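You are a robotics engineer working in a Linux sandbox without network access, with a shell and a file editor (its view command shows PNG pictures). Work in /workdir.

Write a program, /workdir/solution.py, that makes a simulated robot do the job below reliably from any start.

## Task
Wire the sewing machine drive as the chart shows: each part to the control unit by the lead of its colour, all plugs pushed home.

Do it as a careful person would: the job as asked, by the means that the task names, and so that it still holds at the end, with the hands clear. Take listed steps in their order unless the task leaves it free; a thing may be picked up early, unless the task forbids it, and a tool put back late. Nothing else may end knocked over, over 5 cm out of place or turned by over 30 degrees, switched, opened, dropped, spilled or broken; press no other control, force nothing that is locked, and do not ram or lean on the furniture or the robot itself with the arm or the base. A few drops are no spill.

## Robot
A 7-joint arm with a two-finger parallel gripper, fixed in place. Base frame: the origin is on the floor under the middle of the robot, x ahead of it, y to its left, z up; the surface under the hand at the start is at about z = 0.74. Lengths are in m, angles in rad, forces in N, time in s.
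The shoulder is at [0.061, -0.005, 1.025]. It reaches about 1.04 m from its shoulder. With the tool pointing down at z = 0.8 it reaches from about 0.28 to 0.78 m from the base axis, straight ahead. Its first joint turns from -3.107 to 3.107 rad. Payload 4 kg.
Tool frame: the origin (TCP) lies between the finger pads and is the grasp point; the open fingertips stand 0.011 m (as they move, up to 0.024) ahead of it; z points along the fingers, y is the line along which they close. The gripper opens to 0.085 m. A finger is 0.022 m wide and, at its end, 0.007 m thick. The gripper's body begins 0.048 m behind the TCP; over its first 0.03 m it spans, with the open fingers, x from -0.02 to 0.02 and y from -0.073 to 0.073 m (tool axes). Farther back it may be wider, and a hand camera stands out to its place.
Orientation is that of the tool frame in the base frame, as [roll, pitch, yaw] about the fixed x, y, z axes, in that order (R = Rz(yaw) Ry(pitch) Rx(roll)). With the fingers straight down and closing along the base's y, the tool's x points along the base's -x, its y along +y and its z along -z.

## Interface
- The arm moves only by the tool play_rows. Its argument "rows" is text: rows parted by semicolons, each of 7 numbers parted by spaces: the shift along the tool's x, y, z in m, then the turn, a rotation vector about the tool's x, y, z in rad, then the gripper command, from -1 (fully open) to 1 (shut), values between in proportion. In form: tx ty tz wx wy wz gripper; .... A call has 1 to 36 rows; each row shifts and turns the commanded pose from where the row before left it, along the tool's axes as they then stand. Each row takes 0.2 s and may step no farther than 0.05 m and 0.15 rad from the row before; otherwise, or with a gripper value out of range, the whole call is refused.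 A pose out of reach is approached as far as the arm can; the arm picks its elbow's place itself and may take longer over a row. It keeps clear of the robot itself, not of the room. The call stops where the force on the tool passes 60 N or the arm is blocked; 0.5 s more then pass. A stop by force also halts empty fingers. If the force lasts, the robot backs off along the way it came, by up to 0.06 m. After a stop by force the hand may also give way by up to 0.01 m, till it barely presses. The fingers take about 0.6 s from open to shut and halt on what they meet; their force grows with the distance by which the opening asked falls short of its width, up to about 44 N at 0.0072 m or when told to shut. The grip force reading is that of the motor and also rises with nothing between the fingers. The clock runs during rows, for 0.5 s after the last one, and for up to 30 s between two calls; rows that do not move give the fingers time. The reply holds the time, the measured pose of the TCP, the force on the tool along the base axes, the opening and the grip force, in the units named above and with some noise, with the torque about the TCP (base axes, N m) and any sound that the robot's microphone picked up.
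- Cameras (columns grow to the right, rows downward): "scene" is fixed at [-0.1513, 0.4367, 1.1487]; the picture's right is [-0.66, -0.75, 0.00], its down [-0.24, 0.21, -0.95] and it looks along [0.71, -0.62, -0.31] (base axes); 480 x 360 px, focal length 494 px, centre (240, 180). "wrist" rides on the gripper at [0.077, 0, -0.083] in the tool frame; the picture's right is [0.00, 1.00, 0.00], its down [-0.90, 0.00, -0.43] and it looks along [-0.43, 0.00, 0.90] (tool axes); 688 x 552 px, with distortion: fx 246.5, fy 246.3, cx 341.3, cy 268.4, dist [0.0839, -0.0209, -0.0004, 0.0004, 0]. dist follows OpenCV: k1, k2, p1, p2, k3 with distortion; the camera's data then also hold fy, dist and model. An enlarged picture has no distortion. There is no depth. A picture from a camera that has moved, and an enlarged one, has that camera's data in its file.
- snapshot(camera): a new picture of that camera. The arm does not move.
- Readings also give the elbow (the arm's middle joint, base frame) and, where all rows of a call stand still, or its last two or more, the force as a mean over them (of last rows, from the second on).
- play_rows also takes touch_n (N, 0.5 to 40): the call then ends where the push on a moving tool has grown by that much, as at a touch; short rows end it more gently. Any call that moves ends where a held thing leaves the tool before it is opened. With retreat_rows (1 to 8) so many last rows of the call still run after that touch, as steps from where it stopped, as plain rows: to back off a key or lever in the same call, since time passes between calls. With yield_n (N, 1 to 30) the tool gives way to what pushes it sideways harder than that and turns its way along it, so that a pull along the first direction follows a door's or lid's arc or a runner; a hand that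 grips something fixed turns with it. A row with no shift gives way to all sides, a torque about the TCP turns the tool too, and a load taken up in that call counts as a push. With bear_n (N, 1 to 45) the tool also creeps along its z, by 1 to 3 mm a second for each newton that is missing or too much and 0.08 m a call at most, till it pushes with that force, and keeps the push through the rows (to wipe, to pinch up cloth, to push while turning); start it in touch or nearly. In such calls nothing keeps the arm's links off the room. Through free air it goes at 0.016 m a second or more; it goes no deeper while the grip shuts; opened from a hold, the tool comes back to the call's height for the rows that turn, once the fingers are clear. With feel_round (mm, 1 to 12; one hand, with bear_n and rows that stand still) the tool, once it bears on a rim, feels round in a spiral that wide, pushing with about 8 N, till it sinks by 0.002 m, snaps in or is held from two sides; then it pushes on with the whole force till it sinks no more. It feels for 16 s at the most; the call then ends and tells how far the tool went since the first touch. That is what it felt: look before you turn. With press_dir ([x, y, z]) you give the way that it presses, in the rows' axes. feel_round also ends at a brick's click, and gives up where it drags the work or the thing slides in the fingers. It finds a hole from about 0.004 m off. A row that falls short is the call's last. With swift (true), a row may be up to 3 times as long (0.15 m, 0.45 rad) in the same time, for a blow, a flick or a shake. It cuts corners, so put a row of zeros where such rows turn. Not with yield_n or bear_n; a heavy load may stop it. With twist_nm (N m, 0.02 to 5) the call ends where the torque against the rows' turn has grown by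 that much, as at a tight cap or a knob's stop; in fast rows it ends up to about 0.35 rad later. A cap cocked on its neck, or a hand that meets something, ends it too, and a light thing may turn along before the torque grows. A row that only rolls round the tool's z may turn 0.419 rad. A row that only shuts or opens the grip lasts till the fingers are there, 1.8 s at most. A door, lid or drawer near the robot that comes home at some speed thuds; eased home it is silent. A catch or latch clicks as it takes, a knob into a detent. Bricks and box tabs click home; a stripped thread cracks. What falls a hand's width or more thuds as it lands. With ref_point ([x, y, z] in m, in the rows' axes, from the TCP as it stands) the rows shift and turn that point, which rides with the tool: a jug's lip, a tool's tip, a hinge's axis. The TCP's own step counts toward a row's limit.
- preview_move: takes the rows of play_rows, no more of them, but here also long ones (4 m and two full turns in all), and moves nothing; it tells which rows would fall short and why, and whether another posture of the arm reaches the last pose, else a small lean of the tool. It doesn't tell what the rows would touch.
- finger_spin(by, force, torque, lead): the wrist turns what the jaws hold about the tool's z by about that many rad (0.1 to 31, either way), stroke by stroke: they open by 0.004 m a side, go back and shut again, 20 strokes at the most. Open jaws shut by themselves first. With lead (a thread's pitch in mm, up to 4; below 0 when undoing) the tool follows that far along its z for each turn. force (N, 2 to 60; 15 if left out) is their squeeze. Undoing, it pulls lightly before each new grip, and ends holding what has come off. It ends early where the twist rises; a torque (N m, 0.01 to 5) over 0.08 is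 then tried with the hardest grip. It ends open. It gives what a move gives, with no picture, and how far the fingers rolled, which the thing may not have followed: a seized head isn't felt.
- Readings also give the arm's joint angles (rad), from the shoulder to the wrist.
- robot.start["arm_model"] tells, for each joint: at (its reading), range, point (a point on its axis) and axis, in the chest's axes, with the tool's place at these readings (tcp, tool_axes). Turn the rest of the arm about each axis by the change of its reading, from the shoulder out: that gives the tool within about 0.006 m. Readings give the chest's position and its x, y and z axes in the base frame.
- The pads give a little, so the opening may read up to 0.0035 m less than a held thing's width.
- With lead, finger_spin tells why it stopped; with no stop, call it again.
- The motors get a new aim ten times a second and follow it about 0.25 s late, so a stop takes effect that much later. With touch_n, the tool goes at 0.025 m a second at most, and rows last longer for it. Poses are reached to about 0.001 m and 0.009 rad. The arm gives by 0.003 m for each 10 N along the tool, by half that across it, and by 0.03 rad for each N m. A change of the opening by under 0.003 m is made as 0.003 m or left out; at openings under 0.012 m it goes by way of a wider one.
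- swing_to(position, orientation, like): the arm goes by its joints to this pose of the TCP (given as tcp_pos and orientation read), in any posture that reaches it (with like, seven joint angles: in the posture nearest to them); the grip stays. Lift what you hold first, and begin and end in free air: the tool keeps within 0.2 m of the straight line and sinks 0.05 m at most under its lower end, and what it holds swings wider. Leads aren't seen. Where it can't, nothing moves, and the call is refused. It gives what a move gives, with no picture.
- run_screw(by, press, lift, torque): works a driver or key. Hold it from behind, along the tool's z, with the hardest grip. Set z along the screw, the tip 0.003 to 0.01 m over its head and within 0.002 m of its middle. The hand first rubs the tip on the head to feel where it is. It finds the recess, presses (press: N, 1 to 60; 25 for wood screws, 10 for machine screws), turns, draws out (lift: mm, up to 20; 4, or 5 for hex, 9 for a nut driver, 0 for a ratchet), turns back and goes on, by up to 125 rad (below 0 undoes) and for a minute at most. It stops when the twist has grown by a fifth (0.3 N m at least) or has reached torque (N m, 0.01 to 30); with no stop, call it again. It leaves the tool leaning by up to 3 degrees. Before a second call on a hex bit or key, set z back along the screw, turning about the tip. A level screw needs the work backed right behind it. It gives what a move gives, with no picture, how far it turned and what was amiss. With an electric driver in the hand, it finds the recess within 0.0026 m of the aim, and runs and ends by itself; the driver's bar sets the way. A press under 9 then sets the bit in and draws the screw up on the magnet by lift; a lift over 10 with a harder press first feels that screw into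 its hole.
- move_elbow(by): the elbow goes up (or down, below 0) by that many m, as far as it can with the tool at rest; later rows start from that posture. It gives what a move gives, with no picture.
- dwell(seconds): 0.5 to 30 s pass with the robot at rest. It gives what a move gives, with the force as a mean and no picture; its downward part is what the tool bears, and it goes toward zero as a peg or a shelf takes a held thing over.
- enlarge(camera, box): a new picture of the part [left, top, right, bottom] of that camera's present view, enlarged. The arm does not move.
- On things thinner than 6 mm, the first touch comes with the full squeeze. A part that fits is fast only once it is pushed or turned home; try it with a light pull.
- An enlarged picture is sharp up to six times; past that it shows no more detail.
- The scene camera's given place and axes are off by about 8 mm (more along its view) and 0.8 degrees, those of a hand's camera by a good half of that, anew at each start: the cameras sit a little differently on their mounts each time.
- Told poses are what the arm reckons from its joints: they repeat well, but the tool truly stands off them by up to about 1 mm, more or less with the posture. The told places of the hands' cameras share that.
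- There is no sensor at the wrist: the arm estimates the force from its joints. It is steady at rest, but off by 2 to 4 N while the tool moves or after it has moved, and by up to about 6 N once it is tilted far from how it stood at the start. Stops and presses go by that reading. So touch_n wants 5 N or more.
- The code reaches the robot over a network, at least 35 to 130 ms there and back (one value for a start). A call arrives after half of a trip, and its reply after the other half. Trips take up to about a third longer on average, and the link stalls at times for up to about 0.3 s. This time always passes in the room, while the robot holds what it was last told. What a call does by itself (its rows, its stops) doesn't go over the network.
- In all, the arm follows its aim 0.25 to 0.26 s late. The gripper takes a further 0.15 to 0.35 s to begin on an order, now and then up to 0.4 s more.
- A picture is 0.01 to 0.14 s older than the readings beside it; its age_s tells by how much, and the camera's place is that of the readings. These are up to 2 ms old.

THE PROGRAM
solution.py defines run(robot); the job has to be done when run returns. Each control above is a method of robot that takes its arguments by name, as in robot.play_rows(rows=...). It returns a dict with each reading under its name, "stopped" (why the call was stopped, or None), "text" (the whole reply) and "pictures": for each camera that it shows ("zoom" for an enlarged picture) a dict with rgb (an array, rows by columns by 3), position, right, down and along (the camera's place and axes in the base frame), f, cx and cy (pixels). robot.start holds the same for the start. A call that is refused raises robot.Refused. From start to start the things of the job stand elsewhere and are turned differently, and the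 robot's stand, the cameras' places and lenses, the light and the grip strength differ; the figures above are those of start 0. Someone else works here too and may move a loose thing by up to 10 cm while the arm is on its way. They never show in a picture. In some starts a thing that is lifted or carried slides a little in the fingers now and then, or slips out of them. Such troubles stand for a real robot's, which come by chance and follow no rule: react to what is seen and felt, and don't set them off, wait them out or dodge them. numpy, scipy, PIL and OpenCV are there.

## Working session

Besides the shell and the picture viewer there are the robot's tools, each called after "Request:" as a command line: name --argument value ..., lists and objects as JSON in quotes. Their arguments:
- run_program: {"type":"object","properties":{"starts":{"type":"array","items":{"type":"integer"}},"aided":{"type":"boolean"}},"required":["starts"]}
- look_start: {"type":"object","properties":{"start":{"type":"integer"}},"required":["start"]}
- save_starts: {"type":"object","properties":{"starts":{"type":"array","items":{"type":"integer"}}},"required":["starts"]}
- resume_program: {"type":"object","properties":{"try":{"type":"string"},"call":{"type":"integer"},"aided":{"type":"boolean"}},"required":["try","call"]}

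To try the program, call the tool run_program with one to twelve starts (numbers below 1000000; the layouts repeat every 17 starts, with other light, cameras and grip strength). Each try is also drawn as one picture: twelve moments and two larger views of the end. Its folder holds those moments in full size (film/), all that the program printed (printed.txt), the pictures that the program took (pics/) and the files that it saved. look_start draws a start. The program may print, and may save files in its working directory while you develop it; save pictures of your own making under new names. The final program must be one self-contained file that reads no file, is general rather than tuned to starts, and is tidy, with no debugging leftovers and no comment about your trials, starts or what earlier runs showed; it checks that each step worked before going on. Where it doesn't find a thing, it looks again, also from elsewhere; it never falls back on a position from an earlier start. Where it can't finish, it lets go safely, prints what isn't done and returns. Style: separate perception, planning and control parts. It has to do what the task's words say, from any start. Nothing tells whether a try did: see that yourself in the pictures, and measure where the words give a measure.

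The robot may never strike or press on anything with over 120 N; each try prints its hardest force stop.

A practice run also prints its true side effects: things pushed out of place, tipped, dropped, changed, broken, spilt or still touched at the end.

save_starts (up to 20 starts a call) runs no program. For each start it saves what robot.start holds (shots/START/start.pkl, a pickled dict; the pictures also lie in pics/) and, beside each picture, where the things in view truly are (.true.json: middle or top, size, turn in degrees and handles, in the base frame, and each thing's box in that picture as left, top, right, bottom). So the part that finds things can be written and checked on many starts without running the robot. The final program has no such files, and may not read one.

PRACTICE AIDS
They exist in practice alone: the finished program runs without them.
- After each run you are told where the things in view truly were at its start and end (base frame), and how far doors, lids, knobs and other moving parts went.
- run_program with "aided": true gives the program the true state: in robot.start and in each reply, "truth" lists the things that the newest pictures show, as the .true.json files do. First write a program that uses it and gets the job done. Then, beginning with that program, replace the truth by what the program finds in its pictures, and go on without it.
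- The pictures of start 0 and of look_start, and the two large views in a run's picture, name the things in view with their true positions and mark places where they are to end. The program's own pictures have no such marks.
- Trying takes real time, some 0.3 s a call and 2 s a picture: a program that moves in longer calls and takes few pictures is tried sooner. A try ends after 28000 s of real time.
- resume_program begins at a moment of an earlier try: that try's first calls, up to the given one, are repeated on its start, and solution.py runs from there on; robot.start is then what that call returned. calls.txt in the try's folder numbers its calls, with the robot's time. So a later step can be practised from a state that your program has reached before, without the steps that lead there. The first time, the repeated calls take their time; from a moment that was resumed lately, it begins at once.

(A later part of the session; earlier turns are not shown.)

Request:
run_program --starts '[90,91,92,93,94,95,96,97,98,99,100,101]'

```text
start 90: the program ran to its end; ended at 1309 s after 723 calls; force stops 0; side effects: none; picture: runs/044_start90/film.png
truly, at the start (base frame, m): green lead middle [0.646, 0.095, 0.744]; green plug middle [0.532, 0.175, 0.746], turned 46.0 degrees; green plug middle [0.559, 0.209, 0.746], turned 45.0 degrees; blue lead middle [0.551, 0.103, 0.743]; blue plug middle [0.421, 0.163, 0.746], turned 58.0 degrees; blue plug middle [0.447, 0.197, 0.746], turned 50.0 degrees; yellow lead middle [0.34, 0.475, 0.743]; yellow plug middle [0.388, 0.342, 0.746], turned -151.0 degrees; yellow plug middle [0.428, 0.364, 0.746], turned -151.0 degrees; white lead middle [0.322, 0.598, 0.743]; white plug middle [0.38, 0.488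, 0.746], turned -168.0 degrees; white plug middle [0.425, 0.498, 0.746], turned -168.0 degrees; red lead middle [0.593, 0.32, 0.743]; red plug middle [0.479, 0.389, 0.746], turned 61.0 degrees; red plug middle [0.501, 0.429, 0.746], turned 61.0 degrees
truly, at the end (base frame, m): green lead middle [0.315, 0.463, 0.771]; green plug middle [0.464, 0.47, 0.782], turned -46.0 degrees; green plug middle [0.286, 0.648, 0.782], turned 135.0 degrees; blue lead middle [0.354, 0.395, 0.759]; blue plug middle [0.393, 0.542, 0.782], turned -45.0 degrees; blue plug middle [0.494, 0.44, 0.782], turned -45.0 degrees; yellow lead middle [0.487, 0.262, 0.758]; yellow plug middle [0.647, 0.287, 0.782], turned -45.0 degrees; yellow plug middle [0.524, 0.411, 0.782], turned -45.0 degrees; white lead middle [0.626, 0.218, 0.76]; white plug middle [0.78, 0.152, 0.782], turned -46.0 degrees; white plug middle [0.552, 0.38, 0.782], turned 135.0 degrees; red lead middle [0.558, 0.25, 0.767]; red plug middle [0.582, 0.35, 0.782], turned -45.0 degrees; red plug middle [0.717, 0.215, 0.781], turned -44.0 degrees
Setback: something is in the fingers' way
All ten plugs are home.

start 91: the program ran to its end; ended at 1204 s after 679 calls; force stops 0; side effects: none; picture: runs/044_start91/film.png
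truly, at the start (base frame, m): green lead middle [0.533, 0.133, 0.744]; green plug middle [0.436, 0.235, 0.746], turned 38.0 degrees; green plug middle [0.472, 0.261, 0.746], turned 35.0 degrees; blue lead middle [0.485, 0.096, 0.744]; blue plug middle [0.363, 0.169, 0.746], turned 52.0 degrees; blue plug middle [0.386, 0.196, 0.746], turned 49.0 degrees; yellow lead middle [0.176, 0.352, 0.743]; yellow plug middle [0.265, 0.241, 0.746], turned -132.0 degrees; yellow plug middle [0.295, 0.276, 0.746], turned -132.0 degrees; white lead middle [0.303, 0.445, 0.743]; white plug middle [0.362, 0.318, 0.746], turned -146.0 degrees; white plug middle [0.4, 0.344, 0.746], turned -146.0 degrees; red lead middle [0.664, 0.116, 0.743]; red plug middle [0.555, 0.204, 0.746], turned 42.0 degrees; red plug middle [0.589, 0.234, 0.746], turned 42.0 degrees
truly, at the end (base frame, m): green lead middle [0.309, 0.392, 0.76]; green plug middle [0.287, 0.577, 0.782], turned -44.0 degrees; green plug middle [0.463, 0.399, 0.782], turned -46.0 degrees; blue lead middle [0.353, 0.324, 0.76]; blue plug middle [0.494, 0.37, 0.782], turned 135.0 degrees; blue plug middle [0.393, 0.471, 0.782], turned 135.0 degrees; yellow lead middle [0.495, 0.181, 0.76]; yellow plug middle [0.647, 0.216, 0.782], turned -46.0 degrees; yellow plug middle [0.524, 0.34, 0.782], turned -45.0 degrees; white lead middle [0.608, 0.135, 0.766]; white plug middle [0.78, 0.081, 0.782], turned -45.0 degrees; white plug middle [0.552, 0.308, 0.782], turned -43.0 degrees; red lead middle [0.557, 0.123, 0.756]; red plug middle [0.582, 0.279, 0.782], turned -45.0 degrees; red plug middle [0.717, 0.144, 0.782], turned -45.0 degrees; wiring chart middle [0.733, 0.506, 0.873], turned -55.0 degrees
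Setback: it found no way there
Setback: something is in the fingers' way
Setback: something is in the fingers' way
Setback: something is in the fingers' way
Setback: something is in the fingers' way
Setback: something is in the fingers' way
All ten plugs are home.

start 92: the program ran to its end; ended at 1385 s after 730 calls; force stops 0; side effects: none; picture: runs/044_start92/film.png
truly, at the start (base frame, m): green lead middle [0.678, -0.026, 0.744]; green plug middle [0.568, 0.066, 0.746], turned 42.0 degrees; green plug middle [0.606, 0.095, 0.747], turned 39.0 degrees; blue lead middle [0.585, -0.013, 0.743]; blue plug middle [0.463, 0.045, 0.746], turned 68.0 degrees; blue plug middle [0.481, 0.087, 0.746], turned 68.0 degrees; yellow lead middle [0.248, 0.242, 0.743]; yellow plug middle [0.372, 0.173, 0.746], turned -110.0 degrees; yellow plug middle [0.387, 0.217, 0.746], turned -110.0 degrees; white lead middle [0.369, 0.316, 0.743]; white plug middle [0.475, 0.224, 0.746], turned -121.0 degrees; white plug middle [0.499, 0.264, 0.746], turned -121.0 degrees; red lead middle [0.649, 0.107, 0.743]; red plug middle [0.574, 0.22, 0.746], turned 21.0 degrees; red plug middle [0.613, 0.246, 0.746], turned 21.0 degrees
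truly, at the end (base frame, m): green lead middle [0.323, 0.367, 0.76]; green plug middle [0.322, 0.541, 0.782], turned -44.0 degrees; green plug middle [0.499, 0.364, 0.782], turned -45.0 degrees; blue lead middle [0.372, 0.303, 0.76]; blue plug middle [0.428, 0.436, 0.782], turned -45.0 degrees; blue plug middle [0.529, 0.335, 0.782], turned -45.0 degrees; yellow lead middle [0.555, 0.152, 0.774]; yellow plug middle [0.683, 0.181, 0.782], turned -45.0 degrees; yellow plug middle [0.559, 0.304, 0.782], turned 135.0 degrees; white lead middle [0.622, 0.087, 0.759]; white plug middle [0.815, 0.046, 0.782], turned -46.0 degrees; white plug middle [0.588, 0.273, 0.782], turned -43.0 degrees; red lead middle [0.6, 0.083, 0.757]; red plug middle [0.617, 0.244, 0.781], turned -45.0 degrees; red plug middle [0.752, 0.109, 0.782], turned -72.0 degrees; wiring chart middle [0.761, 0.469, 0.873], turned -47.0 degrees
Setback: no free stretch of the lead is in sight
Setback: no free stretch of the lead is in sight
All ten plugs are home.

start 93: the program ran to its end; ended at 1020 s after 540 calls; force stops 0; side effects: none; picture: runs/044_start93/film.png
truly, at the start (base frame, m): green lead middle [0.702, 0.034, 0.743]; green plug middle [0.568, 0.079, 0.746], turned 62.0 degrees; green plug middle [0.59, 0.12, 0.746], turned 62.0 degrees; blue lead middle [0.484, 0.094, 0.743]; blue plug middle [0.365, 0.172, 0.746], turned 47.0 degrees; blue plug middle [0.396, 0.206, 0.746], turned 47.0 degrees; yellow lead middle [0.344, 0.323, 0.743]; yellow plug middle [0.43, 0.238, 0.746], turned -154.0 degrees; yellow plug middle [0.471, 0.258, 0.746], turned -154.0 degrees; white lead middle [0.233, 0.444, 0.743]; white plug middle [0.336, 0.349, 0.746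], turned -123.0 degrees; white plug middle [0.361, 0.388, 0.746], turned -123.0 degrees; red lead middle [0.57, 0.077, 0.747]; red plug middle [0.515, 0.204, 0.746], turned 13.0 degrees; red plug middle [0.56, 0.214, 0.746], turned 13.0 degrees
truly, at the end (base frame, m): green lead middle [0.386, 0.397, 0.769]; green plug middle [0.287, 0.576, 0.782], turned -43.0 degrees; green plug middle [0.464, 0.399, 0.782], turned -43.0 degrees; blue lead middle [0.348, 0.325, 0.76]; blue plug middle [0.393, 0.471, 0.782], turned -45.0 degrees; blue plug middle [0.494, 0.37, 0.782], turned -45.0 degrees; yellow lead middle [0.504, 0.175, 0.762]; yellow plug middle [0.647, 0.216, 0.782], turned -45.0 degrees; yellow plug middle [0.523, 0.34, 0.782], turned -45.0 degrees; white lead middle [0.598, 0.186, 0.776]; white plug middle [0.779, 0.081, 0.782], turned 134.0 degrees; white plug middle [0.552, 0.309, 0.781], turned -45.0 degrees; red lead middle [0.559, 0.119, 0.76]; red plug middle [0.582, 0.279, 0.782], turned -45.0 degrees; red plug middle [0.717, 0.144, 0.781], turned -45.0 degrees
Setback: something is in the fingers' way
Setback: the fingers closed to 0.0 mm
All ten plugs are home.

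start 94: the program ran to its end; ended at 1496 s after 830 calls; force stops 0; side effects: none; picture: runs/044_start94/film.png
truly, at the start (base frame, m): green lead middle [0.617, 0.043, 0.743]; green plug middle [0.544, 0.164, 0.746], turned 22.0 degrees; green plug middle [0.587, 0.181, 0.746], turned 22.0 degrees; blue lead middle [0.583, 0.16, 0.745]; blue plug middle [0.466, 0.234, 0.746], turned 51.0 degrees; blue plug middle [0.495, 0.27, 0.746], turned 51.0 degrees; yellow lead middle [0.333, 0.426, 0.744]; yellow plug middle [0.4, 0.301, 0.746], turned -144.0 degrees; yellow plug middle [0.435, 0.33, 0.746], turned -138.0 degrees; white lead middle [0.306, 0.52, 0.744]; white plug middle [0.421, 0.444, 0.746], turned -115.0 degrees; white plug middle [0.442, 0.482, 0.746], turned -114.0 degrees; red lead middle [0.65, 0.218, 0.743]; red plug middle [0.542, 0.306, 0.746], turned 41.0 degrees; red plug middle [0.577, 0.336, 0.746], turned 41.0 degrees
truly, at the end (base frame, m): green lead middle [0.298, 0.49, 0.758]; green plug middle [0.286, 0.648, 0.782], turned -45.0 degrees; green plug middle [0.464, 0.47, 0.782], turned -46.0 degrees; blue lead middle [0.366, 0.384, 0.76]; blue plug middle [0.393, 0.542, 0.782], turned -45.0 degrees; yellow lead middle [0.507, 0.316, 0.767]; yellow plug middle [0.647, 0.287, 0.782], turned -46.0 degrees; yellow plug middle [0.523, 0.411, 0.782], turned -45.0 degrees; white lead middle [0.585, 0.196, 0.76]; white plug middle [0.552, 0.38, 0.781], turned 135.0 degrees; white plug middle [0.78, 0.152, 0.782], turned 134.0 degrees; red lead middle [0.553, 0.21, 0.756]; red plug middle [0.58, 0.35, 0.782], turned -48.0 degrees; red plug middle [0.717, 0.215, 0.782], turned -45.0 degrees; wiring chart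 middle [0.692, 0.644, 0.873], turned -47.0 degrees
Setback: something is in the fingers' way
Setback: something is in the fingers' way
Setback: no way to grip the cable
All ten plugs are home.

start 95: the program ran to its end; ended at 2041 s after 1037 calls; force stops 0; side effects: none; picture: runs/044_start95/film.png
truly, at the start (base frame, m): green lead middle [0.709, 0.079, 0.743]; green plug middle [0.58, 0.137, 0.746], turned 57.0 degrees; green plug middle [0.605, 0.175, 0.746], turned 57.0 degrees; blue lead middle [0.518, 0.076, 0.743]; blue plug middle [0.478, 0.212, 0.746], turned 7.0 degrees; blue plug middle [0.523, 0.218, 0.746], turned 7.0 degrees; yellow lead middle [0.192, 0.511, 0.744]; yellow plug middle [0.248, 0.381, 0.746], turned -148.0 degrees; yellow plug middle [0.285, 0.405, 0.746], turned -146.0 degrees; white lead middle [0.244, 0.554, 0.744]; white plug middle [0.361, 0.47, 0.746], turned -116.0 degrees; white plug middle [0.373, 0.515, 0.746], turned -123.0 degrees; red lead middle [0.648, 0.15, 0.747]; red plug middle [0.558, 0.253, 0.746], turned 34.0 degrees; red plug middle [0.596, 0.279, 0.746], turned 34.0 degrees
truly, at the end (base frame, m): green lead middle [0.393, 0.463, 0.767]; green plug middle [0.322, 0.611, 0.782], turned -43.0 degrees; green plug middle [0.499, 0.435, 0.782], turned -45.0 degrees; blue lead middle [0.407, 0.408, 0.777]; blue plug middle [0.428, 0.506, 0.782], turned -45.0 degrees; blue plug middle [0.53, 0.405, 0.782], turned -44.0 degrees; yellow lead middle [0.62, 0.241, 0.774]; yellow plug middle [0.682, 0.252, 0.782], turned -47.0 degrees; yellow plug middle [0.558, 0.375, 0.781], turned -46.0 degrees; white lead middle [0.664, 0.206, 0.769]; white plug middle [0.587, 0.344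, 0.782], turned -44.0 degrees; white plug middle [0.816, 0.115, 0.781], turned 136.0 degrees; red lead middle [0.599, 0.155, 0.765]; red plug middle [0.617, 0.314, 0.781], turned -45.0 degrees; red plug middle [0.752, 0.18, 0.781], turned -45.0 degrees; wiring chart middle [0.716, 0.615, 0.873], turned -47.0 degrees
Setback: something is in the fingers' way
All ten plugs are home.

start 96: the program ran to its end; ended at 1538 s after 862 calls; force stops 0; side effects: none; picture: runs/044_start96/film.png
truly, at the start (base frame, m): green lead middle [0.679, -0.015, 0.743]; green plug middle [0.601, 0.103, 0.747], turned 24.0 degrees; green plug middle [0.64, 0.121, 0.746], turned 26.0 degrees; blue lead middle [0.532, 0.177, 0.743]; blue plug middle [0.407, 0.198, 0.746], turned 72.0 degrees; blue plug middle [0.422, 0.241, 0.746], turned 72.0 degrees; yellow lead middle [0.359, 0.334, 0.743]; yellow plug middle [0.484, 0.268, 0.746], turned -108.0 degrees; yellow plug middle [0.499, 0.312, 0.746], turned -108.0 degrees; white lead middle [0.382, 0.504, 0.743]; white plug middle [0.474, 0.41, 0.746], turned -141.0 degrees; white plug middle [0.502, 0.428, 0.746], turned -145.0 degrees; red lead middle [0.668, 0.149, 0.743]; red plug middle [0.565, 0.243, 0.746], turned 38.0 degrees; red plug middle [0.601, 0.271, 0.746], turned 38.0 degrees
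truly, at the end (base frame, m): green lead middle [0.363, 0.398, 0.758]; green plug middle [0.357, 0.576, 0.782], turned -44.0 degrees; green plug middle [0.535, 0.399, 0.782], turned -45.0 degrees; blue lead middle [0.423, 0.337, 0.759]; blue plug middle [0.464, 0.471, 0.782], turned -45.0 degrees; blue plug middle [0.565, 0.37, 0.782], turned -45.0 degrees; yellow lead middle [0.564, 0.185, 0.759]; yellow plug middle [0.718, 0.216, 0.782], turned -45.0 degrees; yellow plug middle [0.594, 0.339, 0.782], turned -44.0 degrees; white lead middle [0.658, 0.155, 0.761]; white plug middle [0.851, 0.08, 0.781], turned -45.0 degrees; white plug middle [0.623, 0.309, 0.782], turned -45.0 degrees; red lead middle [0.636, 0.137, 0.757]; red plug middle [0.787, 0.144, 0.782], turned -46.0 degrees; red plug middle [0.653, 0.279, 0.782], turned -44.0 degrees; wiring chart middle [0.813, 0.514, 0.873], turned -48.0 degrees
Setback: something is in the fingers' way
Setback: something is in the fingers' way
Setback: stopped in row 8: the force on the tool changed by as much as was asked
Setback: stopped in row 8: the force on the tool changed by as much as was asked
Setback: stopped in row 9: the force on the tool changed by as much as was asked
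Setback: the fingers closed to 3.6 mm
Setback: stopped in row 3: the force on the tool changed by as much as was asked
All ten plugs are home.

start 97: the program ran to its end; ended at 1504 s after 746 calls; force stops 0; side effects: none; picture: runs/044_start97/film.png
truly, at the start (base frame, m): green lead middle [0.432, -0.32, 0.743]; green plug middle [0.4, -0.18, 0.746], turned 7.0 degrees; green plug middle [0.419, -0.186, 0.746], turned 16.0 degrees; blue lead middle [0.281, -0.334, 0.742]; blue plug middle [0.304, -0.194, 0.746], turned -19.0 degrees; blue plug middle [0.348, -0.208, 0.746], turned -19.0 degrees; yellow lead middle [0.432, 0.045, 0.743]; yellow plug middle [0.356, -0.074, 0.746], turned 160.0 degrees; yellow plug middle [0.398, -0.094, 0.746], turned 156.0 degrees; white lead middle [0.432, 0.139, 0.745]; white plug middle [0.482, 0.01, 0.747], turned -148.0 degrees; white plug middle [0.517, 0.026, 0.747], turned -153.0 degrees; red lead middle [0.498, -0.227, 0.743]; red plug middle [0.503, -0.09, 0.746], turned -6.0 degrees; red plug middle [0.549, -0.094, 0.746], turned -14.0 degrees
truly, at the end (base frame, m): green lead middle [0.46, 0.118, 0.762]; green plug middle [0.56, 0.004, 0.782], turned -91.0 degrees; green plug middle [0.56, 0.255, 0.782], turned 90.0 degrees; blue lead middle [0.44, -0.009, 0.762]; blue plug middle [0.561, 0.105, 0.782], turned -89.0 degrees; blue plug middle [0.561, -0.038, 0.782], turned -90.0 degrees; yellow lead middle [0.455, -0.134, 0.765]; yellow plug middle [0.56, -0.254, 0.782], turned -92.0 degrees; yellow plug middle [0.56, -0.08, 0.782], turned -90.0 degrees; white lead middle [0.478, -0.285, 0.764]; white plug middle [0.559, -0.445, 0.782], turned -90.0 degrees; white plug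 middle [0.559, -0.122, 0.782], turned -89.0 degrees; red lead middle [0.453, -0.268, 0.761]; red plug middle [0.559, -0.164, 0.782], turned -89.0 degrees; red plug middle [0.559, -0.355, 0.782], turned -91.0 degrees; wiring chart middle [0.842, -0.077, 0.873], turned -84.0 degrees
All ten plugs are home.

start 98: the program ran to its end; ended at 1197 s after 647 calls; force stops 0; side effects: none; picture: runs/044_start98/film.png
truly, at the start (base frame, m): green lead middle [0.688, 0.05, 0.743]; green plug middle [0.55, 0.083, 0.746], turned 67.0 degrees; green plug middle [0.568, 0.126, 0.746], turned 67.0 degrees; blue lead middle [0.565, 0.05, 0.743]; blue plug middle [0.464, 0.151, 0.746], turned 36.0 degrees; blue plug middle [0.501, 0.177, 0.746], turned 36.0 degrees; yellow lead middle [0.297, 0.288, 0.743]; yellow plug middle [0.41, 0.203, 0.746], turned -117.0 degrees; yellow plug middle [0.431, 0.244, 0.746], turned -117.0 degrees; white lead middle [0.237, 0.472, 0.743]; white plug middle [0.366, 0.419, 0.746], turned -103.0 degrees; white plug middle [0.376, 0.464, 0.746], turned -103.0 degrees; red lead middle [0.591, 0.205, 0.743]; red plug middle [0.47, 0.275, 0.746], turned 50.0 degrees; red plug middle [0.499, 0.31, 0.746], turned 50.0 degrees
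truly, at the end (base frame, m): green lead middle [0.322, 0.412, 0.763]; green plug middle [0.286, 0.577, 0.782], turned -45.0 degrees; green plug middle [0.464, 0.399, 0.782], turned -44.0 degrees; blue lead middle [0.353, 0.344, 0.765]; blue plug middle [0.393, 0.471, 0.782], turned -45.0 degrees; blue plug middle [0.494, 0.37, 0.782], turned -45.0 degrees; yellow lead middle [0.491, 0.186, 0.759]; yellow plug middle [0.647, 0.216, 0.782], turned -45.0 degrees; yellow plug middle [0.524, 0.34, 0.782], turned -45.0 degrees; white lead middle [0.609, 0.186, 0.756]; white plug middle [0.78, 0.08, 0.781], turned -7.0 degrees; white plug middle [0.552, 0.309, 0.782], turned 168.0 degrees; red lead middle [0.581, 0.129, 0.763]; red plug middle [0.582, 0.279, 0.782], turned -44.0 degrees; red plug middle [0.717, 0.144, 0.782], turned -46.0 degrees; wiring chart middle [0.653, 0.606, 0.873], turned -45.0 degrees
Setback: stopped in row 10: the force on the tool changed by as much as was asked
All ten plugs are home.

start 99: the program ran to its end; ended at 1634 s after 884 calls; force stops 0; side effects: none; picture: runs/044_start99/film.png
truly, at the start (base frame, m): green lead middle [0.639, -0.009, 0.743]; green plug middle [0.532, 0.083, 0.746], turned 40.0 degrees; green plug middle [0.567, 0.113, 0.746], turned 40.0 degrees; blue lead middle [0.481, 0.045, 0.743]; blue plug middle [0.383, 0.147, 0.746], turned 34.0 degrees; blue plug middle [0.421, 0.173, 0.746], turned 34.0 degrees; yellow lead middle [0.329, 0.353, 0.743]; yellow plug middle [0.419, 0.244, 0.746], turned -131.0 degrees; yellow plug middle [0.449, 0.279, 0.746], turned -131.0 degrees; white lead middle [0.322, 0.5, 0.743]; white plug middle [0.41, 0.391, 0.746], turned -132.0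 degrees; white plug middle [0.441, 0.425, 0.746], turned -132.0 degrees; red lead middle [0.599, 0.122, 0.743]; red plug middle [0.514, 0.236, 0.746], turned 7.0 degrees; red plug middle [0.559, 0.242, 0.746], turned 7.0 degrees
truly, at the end (base frame, m): green lead middle [0.383, 0.398, 0.761]; green plug middle [0.286, 0.577, 0.781], turned -45.0 degrees; green plug middle [0.464, 0.398, 0.782], turned -43.0 degrees; blue lead middle [0.376, 0.305, 0.766]; blue plug middle [0.393, 0.471, 0.782], turned -45.0 degrees; blue plug middle [0.494, 0.37, 0.782], turned -45.0 degrees; yellow lead middle [0.491, 0.223, 0.768]; yellow plug middle [0.524, 0.339, 0.782], turned 135.0 degrees; yellow plug middle [0.647, 0.216, 0.782], turned 134.0 degrees; white lead middle [0.584, 0.183, 0.774]; white plug middle [0.779, 0.081, 0.782], turned -48.0 degrees; white plug middle [0.552, 0.308, 0.781], turned -44.0 degrees; red lead middle [0.544, 0.202, 0.764]; red plug middle [0.581, 0.279, 0.781], turned -45.0 degrees; red plug middle [0.716, 0.144, 0.782], turned -47.0 degrees; wiring chart middle [0.657, 0.57, 0.873], turned -35.0 degrees
Setback: it found no way there
All ten plugs are home.

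start 100: the program ran to its end; ended at 1482 s after 780 calls; force stops 1, the hardest at 61 N; side effects: none; picture: runs/044_start100/film.png
truly, at the start (base frame, m): green lead middle [0.507, 0.175, 0.743]; green plug middle [0.398, 0.265, 0.746], turned 41.0 degrees; green plug middle [0.432, 0.296, 0.746], turned 41.0 degrees; blue lead middle [0.531, 0.034, 0.743]; blue plug middle [0.417, 0.119, 0.746], turned 44.0 degrees; blue plug middle [0.45, 0.151, 0.746], turned 44.0 degrees; yellow lead middle [0.119, 0.537, 0.743]; yellow plug middle [0.178, 0.408, 0.746], turned -147.0 degrees; yellow plug middle [0.213, 0.432, 0.746], turned -145.0 degrees; white lead middle [0.185, 0.556, 0.744]; white plug middle [0.291, 0.468, 0.746], turned -121.0 degrees; white plug middle [0.314, 0.501, 0.746], turned -117.0 degrees; red lead middle [0.593, 0.249, 0.743]; red plug middle [0.477, 0.313, 0.746], turned 64.0 degrees; red plug middle [0.497, 0.355, 0.746], turned 64.0 degrees
truly, at the end (base frame, m): green lead middle [0.362, 0.454, 0.777]; green plug middle [0.251, 0.611, 0.782], turned -43.0 degrees; green plug middle [0.429, 0.434, 0.781], turned -43.0 degrees; blue lead middle [0.312, 0.362, 0.759]; blue plug middle [0.358, 0.506, 0.782], turned -45.0 degrees; blue plug middle [0.459, 0.405, 0.782], turned -45.0 degrees; yellow lead middle [0.458, 0.218, 0.761]; yellow plug middle [0.612, 0.252, 0.782], turned -45.0 degrees; yellow plug middle [0.488, 0.375, 0.782], turned -44.0 degrees; white lead middle [0.571, 0.247, 0.778]; white plug middle [0.516, 0.344, 0.781], turned -50.0 degrees; white plug middle [0.744, 0.117, 0.782], turned 131.0 degrees; red lead middle [0.54, 0.168, 0.762]; red plug middle [0.546, 0.315, 0.781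], turned -46.0 degrees; red plug middle [0.681, 0.18, 0.782], turned -45.0 degrees; wiring chart middle [0.662, 0.613, 0.873], turned -39.0 degrees
Setback: the fingers closed to 0.0 mm
All ten plugs are home.

start 101: the program ran to its end; ended at 1815 s after 986 calls; force stops 0; side effects: none; picture: runs/044_start101/film.png
truly, at the start (base frame, m): green lead middle [0.655, 0.119, 0.743]; green plug middle [0.559, 0.223, 0.746], turned 33.0 degrees; green plug middle [0.597, 0.248, 0.746], turned 33.0 degrees; blue lead middle [0.534, 0.147, 0.743]; blue plug middle [0.407, 0.179, 0.746], turned 85.0 degrees; blue plug middle [0.412, 0.225, 0.746], turned 85.0 degrees; yellow lead middle [0.298, 0.424, 0.743]; yellow plug middle [0.358, 0.295, 0.746], turned -146.0 degrees; yellow plug middle [0.396, 0.322, 0.746], turned -146.0 degrees; white lead middle [0.286, 0.549, 0.743]; white plug middle [0.399, 0.475, 0.746], turned -113.0 degrees; white plug middle [0.421, 0.503, 0.746], turned -114.0 degrees; red lead middle [0.601, 0.212, 0.744]; red plug middle [0.498, 0.3, 0.746], turned 43.0 degrees; red plug middle [0.531, 0.331, 0.746], turned 43.0 degrees
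truly, at the end (base frame, m): green lead middle [0.268, 0.561, 0.8]; green plug middle [0.428, 0.506, 0.782], turned 134.0 degrees; green plug middle [0.251, 0.683, 0.782], turned 135.0 degrees; blue lead middle [0.304, 0.444, 0.759]; blue plug middle [0.358, 0.577, 0.782], turned -45.0 degrees; blue plug middle [0.459, 0.476, 0.782], turned -45.0 degrees; yellow lead middle [0.459, 0.288, 0.761]; yellow plug middle [0.612, 0.322, 0.782], turned -46.0 degrees; yellow plug middle [0.488, 0.446, 0.782], turned -44.0 degrees; white lead middle [0.551, 0.228, 0.759]; white plug middle [0.745, 0.187, 0.782], turned -46.0 degrees; white plug middle [0.516, 0.415, 0.782], turned -44.0 degrees; red lead middle [0.499, 0.285, 0.767]; red plug middle [0.545, 0.386, 0.782], turned -48.0 degrees; red plug middle [0.681, 0.251, 0.782], turned -47.0 degrees; wiring chart middle [0.694, 0.645, 0.873], turned -38.0 degrees
Setback: something is in the fingers' way
Setback: no way to grip the cable
Setback: no way to grip the cable
All ten plugs are home.
```

```bash
cd /workdir; cat dev/b.sh; for s in 90 91 92 93 94 95 96 97 98 99 100 101; do echo "== $s: steps $(grep -c STEP runs/044_start$s/log.txt) pulls $(grep -c PULL runs/044_start$s/log.txt) snaps $(grep -c SNAP runs/044_start$s/log.txt)"; grep RESULT runs/044_start$s/log.txt | tail -10 | sed "s/   RESULT ('\(.\)[a-z]*', '\(.\)[a-z]*')/\1\2/" | tr '\n' ';'; echo; done
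```

```text
#!/bin/bash
# compact briefs
for r in "$@"; do python /workdir/dev/brief.py $r | sed -E 's/STOP\(changed[^)]*\)/S/g; s/STOP\(it sank[^)]*\)[^)]*\)/sank/g; s/slide \S+/sl/; s/(green|blue|yellow|white|red)-/\U&/; s/GREEN-/g/;s/BLUE-/b/;s/YELLOW-/y/;s/WHITE-/w/;s/RED-/r/; s/cable trail (\S+) beyond (\S+) height (\S+)/C(\1,\2,h\3)/; s/^(m[0-9]+) p([0-9]+)/\1p\2/' | cut -c1-230 | tr '\n' ';'; echo; done
== 90: steps 18 pulls 0 snaps 10
wp 0.3;rp 0.8;yp 0.3;ru 0.6;wu 0.1;yu 0.4;bu 0.5;gu 0.2;bp 0.3;gp 0.0;
== 91: steps 17 pulls 0 snaps 10
wp 0.3;rp 0.3;yp 0.3;ru 0.4;wu 0.8;yu 0.4;bu 0.0;gu 0.6;bp 0.1;gp 0.3;
== 92: steps 16 pulls 0 snaps 10
wp 0.4;rp 0.4;yp 0.2;ru 1.4;wu 0.7;yu 0.3;bu 0.3;gu 0.1;bp 0.2;gp 0.3;
== 93: steps 12 pulls 0 snaps 10
wp 0.6;rp 0.5;yp 0.3;ru 0.3;wu 1.2;yu 0.4;bu -0.1;gu 0.4;bp 0.2;gp 0.3;
== 94: steps 23 pulls 0 snaps 10
wp 0.3;rp 0.3;yp 0.3;ru 0.9;wu 0.6;yu 0.5;bu 0.2;gu 0.3;bp 0.2;gp 0.1;
== 95: steps 29 pulls 0 snaps 10
wp 1.4;rp 0.6;yp 0.5;ru 1.4;wu 0.3;yu 0.9;bu 0.3;gu 0.1;bp 0.6;gp 0.4;
== 96: steps 21 pulls 0 snaps 10
wp 1.4;rp 0.3;yp 0.5;ru 0.3;wu 0.2;yu 0.5;bu 0.4;gu 0.3;bp 0.2;gp 0.4;
== 97: steps 20 pulls 0 snaps 10
wp 0.3;rp 0.1;yp 0.5;ru 0.3;wu 0.4;yu 0.4;bu 0.1;gu 0.3;bp 0.3;gp 0.2;
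== 98: steps 14 pulls 0 snaps 10
wp 1.2;rp 0.2;yp 0.7;ru 0.3;wu 0.3;yu 0.5;bu 0.3;gu 0.2;bp 0.1;gp 0.2;
== 99: steps 20 pulls 0 snaps 10
wp 0.6;rp 0.2;yp 0.3;ru 1.2;wu 1.3;yu 0.7;bu 0.2;gu 0.6;bp 0.6;gp 0.6;
== 100: steps 16 pulls 1 snaps 10
wp 0.4;rp 0.1;yp 0.3;ru 1.4;wu 1.4;yu 0.5;bu 0.1;gu 0.6;bp 0.3;gp 0.4;
== 101: steps 29 pulls 0 snaps 10
wp 0.3;rp 0.2;yp 0.3;ru 0.3;wu 0.2;yu 0.4;bu 0.1;gu 0.2;bp 0.1;gp -0.1;
```

```bash
cd /workdir; for s in 91 99; do grep -v '\[pic' runs/044_start$s/log.txt | grep -B8 -A8 "no way there" | cut -c1-250; echo ------; done
```

```text
       push 0.0:6 -0.0:14 -0.0:21 -0.0:27 -0.0:33 -0.1:38 0.1:40 0.1:43 0.2:46 0.4:49 / -1.0 [0.55, 0.869, 0.255, 2.283, -2.595, 0.948, -0.229]
     behind 0.0084 [ 0.6 -0.4 -0.4] [ 0. -1.  1.] 
   gap 0 0.95 [-1.3 ] [-1.3  0.1  0.4] roll 0
   RESULT ('white', 'unit') 1.3
survey t=351 g[(-146,-14,78),(-105,-21,80)] b[(-184,-4,88),(-197,-11,84)] y[(-218,118,-87),(-264,117,-86)] w[(-196,116,77)] [1.881, 0.677, 1.18, 1.442, -0.625, 1.44, -3.058]
   map 3
   POSTURE
     stop: out of reach ; ([1.915, 0.572, 1.436, 1.48, -0.569, 1.58, -2.861], [0.2627, 0.38, 1.0634], [3.138, -0.005, -2.356], [-0.5, 2.1, 2.0], 0.0304)
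   SETBACK it found no way there; nothing moved Traceback (most recent call last):
  File "solution.py", line 1876, in attempt
    action(*arguments)
    ~~~~~~^^^^^^^^^^^^
  File "solution.py", line 1866, in step
    self.ease_posture()
    ~~~~~~~~~~~~~~~~~^^
  File "solution.py", line 1510, in ease_posture
    self.arm.take_posture(azimuth(self.row.p))
--
        ^^^^^^^^^^^^^^^^^^^^^^^^^^^^^^^^^^^^^^^^^^^^^^^^^^^^^^^^^^^^^^^^^^^^^^^^^^^^^^^^^^^^^^^^^^^^
        like=[float(angle) for angle in joints])
        ^^^^^^^^^^^^^^^^^^^^^^^^^^^^^^^^^^^^^^^^
           ~~~~~~~~~~~~^^
Refused: it found no way there; nothing moved

     stop: out of reach ; ([1.913, 0.574, 1.436, 1.475, -0.567, 1.585, -2.864], [0.2625, 0.3804, 1.0642], [3.141, -0.005, -2.358], [0.2, 1.6, 1.9], 0.0304)
     stop: out of reach ; ([1.913, 0.574, 1.436, 1.475, -0.567, 1.585, -2.864], [0.2624, 0.3805, 1.0642], [-3.141, -0.005, -2.356], [0.0, 1.5, 2.1], 0.0304)
   UNHOOK [0.  1.5 2.1]
survey t=372 g[(-146,-14,77),(-105,-21,80)] b[(-184,-4,87),(-197,-12,87)] y[(-218,119,-87),(-264,117,-87)] w[(-196,116,77)] [0.489, 0.859, 1.082, 1.021, -0.735, 1.607, -1.988]
   map 4
   POSTURE
   order white green yellow blue {'green': {'red', 'white', 'blue'}, 'blue': {'red'}, 'white': {'green'}}
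------
   grasp cost 132 direct False open 26 tilt [ -0. -26.  -0.] down [-1.  0. -1.] [-0.6 -0.8  0.2]
   width 16.0
   slide 0.04
   put down at [-154.   26.    6.] -97 roll 0
survey t=1069 y[(-150,-169,-164),(-166,19,-156)] [1.885, 0.66, 1.168, 1.45, -0.609, 1.426, -3.065]
   map 15
   POSTURE
     stop: out of reach ; ([1.922, 0.574, 1.415, 1.471, -0.572, 1.571, -2.89], [0.2565, 0.39, 1.0616], [3.137, 0.002, -2.354], [1.0, 2.7, 2.4], 0.03)
   SETBACK it found no way there; nothing moved Traceback (most recent call last):
  File "solution.py", line 1876, in attempt
    action(*arguments)
    ~~~~~~^^^^^^^^^^^^
  File "solution.py", line 1866, in step
    self.ease_posture()
    ~~~~~~~~~~~~~~~~~^^
  File "solution.py", line 1510, in ease_posture
    self.arm.take_posture(azimuth(self.row.p))
--
        ^^^^^^^^^^^^^^^^^^^^^^^^^^^^^^^^^^^^^^^^^^^^^^^^^^^^^^^^^^^^^^^^^^^^^^^^^^^^^^^^^^^^^^^^^^^^
        like=[float(angle) for angle in joints])
        ^^^^^^^^^^^^^^^^^^^^^^^^^^^^^^^^^^^^^^^^
           ~~~~~~~~~~~~^^
Refused: it found no way there; nothing moved

     stop: out of reach ; ([1.92, 0.576, 1.414, 1.466, -0.571, 1.574, -2.892], [0.2564, 0.3903, 1.0623], [3.14, 0.0, -2.354], [1.4, 2.1, 2.0], 0.03)
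     stop: out of reach ; ([1.92, 0.576, 1.414, 1.466, -0.571, 1.574, -2.892], [0.2565, 0.3904, 1.0624], [3.139, 0.0, -2.354], [1.4, 2.1, 2.0], 0.03)
   UNHOOK [1.4 2.1 2. ]
survey t=1088 y[(-151,-174,-178),(-166,19,-156)] [0.49, 0.853, 1.077, 1.03, -0.726, 1.6, -1.997]
   map 16
   POSTURE
   order yellow {'green': {'yellow'}, 'blue': {'yellow'}, 'white': {'blue', 'green', 'yellow'}, 'red': {'blue', 'white'}}
------
```

```bash
cd /workdir; dev/b.sh 044_start96 044_start100 044_start95 | cut -c1-5000
```

```text
== 044_start96;m0p25 rp c129/106 IND129 put;m1p32 rp c108/0 g0 F27s -0.0 |;m2p42 rp g0 sl F26s 0.2 |;m3p50 wu c220/130 IND130 put;m4p57 wu c220/0 g0 feel F27s 0.4 |;m5p67 wu g50 sl feel F28s 0.4 |;m6p75 gu IND143 [p76]!something is in the fingers';m7p80 gu g92 [p81]!something is in the fingers';m8p85 gp g137 sl low S [p86]!changed by as much as was as put;m9p91 gp g5 low F34s 0.3 |;m10p99 gu g210 sl low S [p100]!changed by as much as was as put S low S S UNHOOK [1.6 0.8 0.4];m11p104 gu g0 sl low S [p105]!changed by as much as was as put S low S S UNHOOK [ 6.3 -0.2 0.8];m12p109 gu g188 sl put S low;m13p115 gu g148 [p116]!the fingers closed to 3.6 mm;m14p120 gu g146 sl low S [p121]!changed by as much as was as put S low S S UNHOOK [ 6.8 -2.5 -2.9] S UNHOOK [ 2.8 0.1 -3.3];m15p125 gu g19 STOP(it sank and bears again, or is) feel F28s 0.3 |;m16p133 yu g0 low F30s 0.7 |;m17p141 yp C(0.088,0.024,h0.002) IND4 put;m18p148 yp g6 F27s 0.5 |;m19p156 bp g0 low F31s 0.3 |;m20p164 bu g0 F30s 0.3 | 1.2 STOP(the arm was blocked) B7.5 1.6 F34 B7.5 1.4 | 0.3 | 0.5 | 0.3 | 2.8 F51 B8.4 0.2 | 0.5 | 0.4 | 0.3 | 0.2 | 0.4 |;
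== 044_start100;m0p25 gu g0 F35s 0.2 |;m1p33 gp g0 F30s 0.0 |;m2p41 rp c220/126 IND126 put;m3p48 rp c220/0 g0 F25s 0.1 |;m4p58 rp C(0.088,0.024,h0.002) IND95 [p61]!the fingers closed to 0.0 mm;m5p65 rp C(0.116,0.024,h0.002) IND42 put;m6p72 rp C(0.140,0.024,h0.002) IND57 put S low S;m7p80 rp IND129 put;m8p85 rp g0 F29s 0.0 |;m9p93 wu IND143 put;m10p98 wu g0 low F34s 0.2 |;m11p106 wp g11 low F30s 0.3 |;m12p114 bp g0 F29s 0.1 |;m13p122 bu g0 F35 2.7 STOP(the arm was blocked) B7.7 2.8 F48 B7.7 2.8 | PULL g0 F27s POSTURE 0.3 |;m14p135 yp g0 F28s 0.3 |;m15p143 yu g20 sl F34s 0.3 | 0.4 | 0.1 | 0.3 | 1.7 S 1.8 STOP(passed its limit at 61 N (the ) B7.9 1.4 | POSTURE 1.0 S 1.2 F39 B7.9 1.4 | 0.5 | 0.1 | 0.6 | 0.3 | 0.4 |;
== 044_start95;m0p25 rp c132/4 g4 feel F28s 0.6 |;m1p35 rp g46 F26s 0.4 |;m2p43 wu IND155 put;m3p48 wu g1 F28s 0.1 |;m4p56 wp C(0.090,0.026,h0.006) IND42 put;m5p61 wp C(0.126,0.094,h0.007) IND11 put;m6p66 wp g1 F26s 0.2 |;m7p74 gu meas0.40 C(0.088,0.024,h0.002) IND135 put S low S;m8p81 yu g0 low F23s 0.5 |;m9p89 yp g77 S low STOP(it sank and bears again, or is) feel F30s POSTURE 0.2 |;m10p97 gu C(0.116,0.024,h0.002) IND40 put;m11p104 gp g65 sl low STOP(it sank and bears again, or is) feel F37s 0.6 |;m12p112 gu C(0.120,0.024,h0.030) IND88 put;m13p119 gu IND111 put;m14p124 gu IND111 put;m15p130 gu IND112 put;m16p135 gu IND119 put;m17p140 gu IND110 put;m18p145 gu IND110 put;m19p151 gu IND111 put;m20p156 bu g10 F35s 0.3 |;m21p164 bp g0 low F34s 0.1 |;m22p172 gu IND110 put;m23p177 gu IND110 put;m24p182 gu C(0.140,0.024,h0.008) IND136 put S low S;m25p190 gu g37 [p191]!something is in the fingers';m26p195 gu g97 put;m27p200 gu meas0.46 IND195 sl put;m28p205 gu g1 low STOP(it sank and bears again, or is) feel F28s 0.0 | 1.4 F49 B8.4 1.4 | 0.6 | 0.5 | 1.4 F49 B8.4 1.4 | 0.3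 | 1.1 F51 B8.0 0.9 | POSTURE 0.9 F49 B7.6 0.3 | 0.1 | 0.6 | 0.4 |;
```

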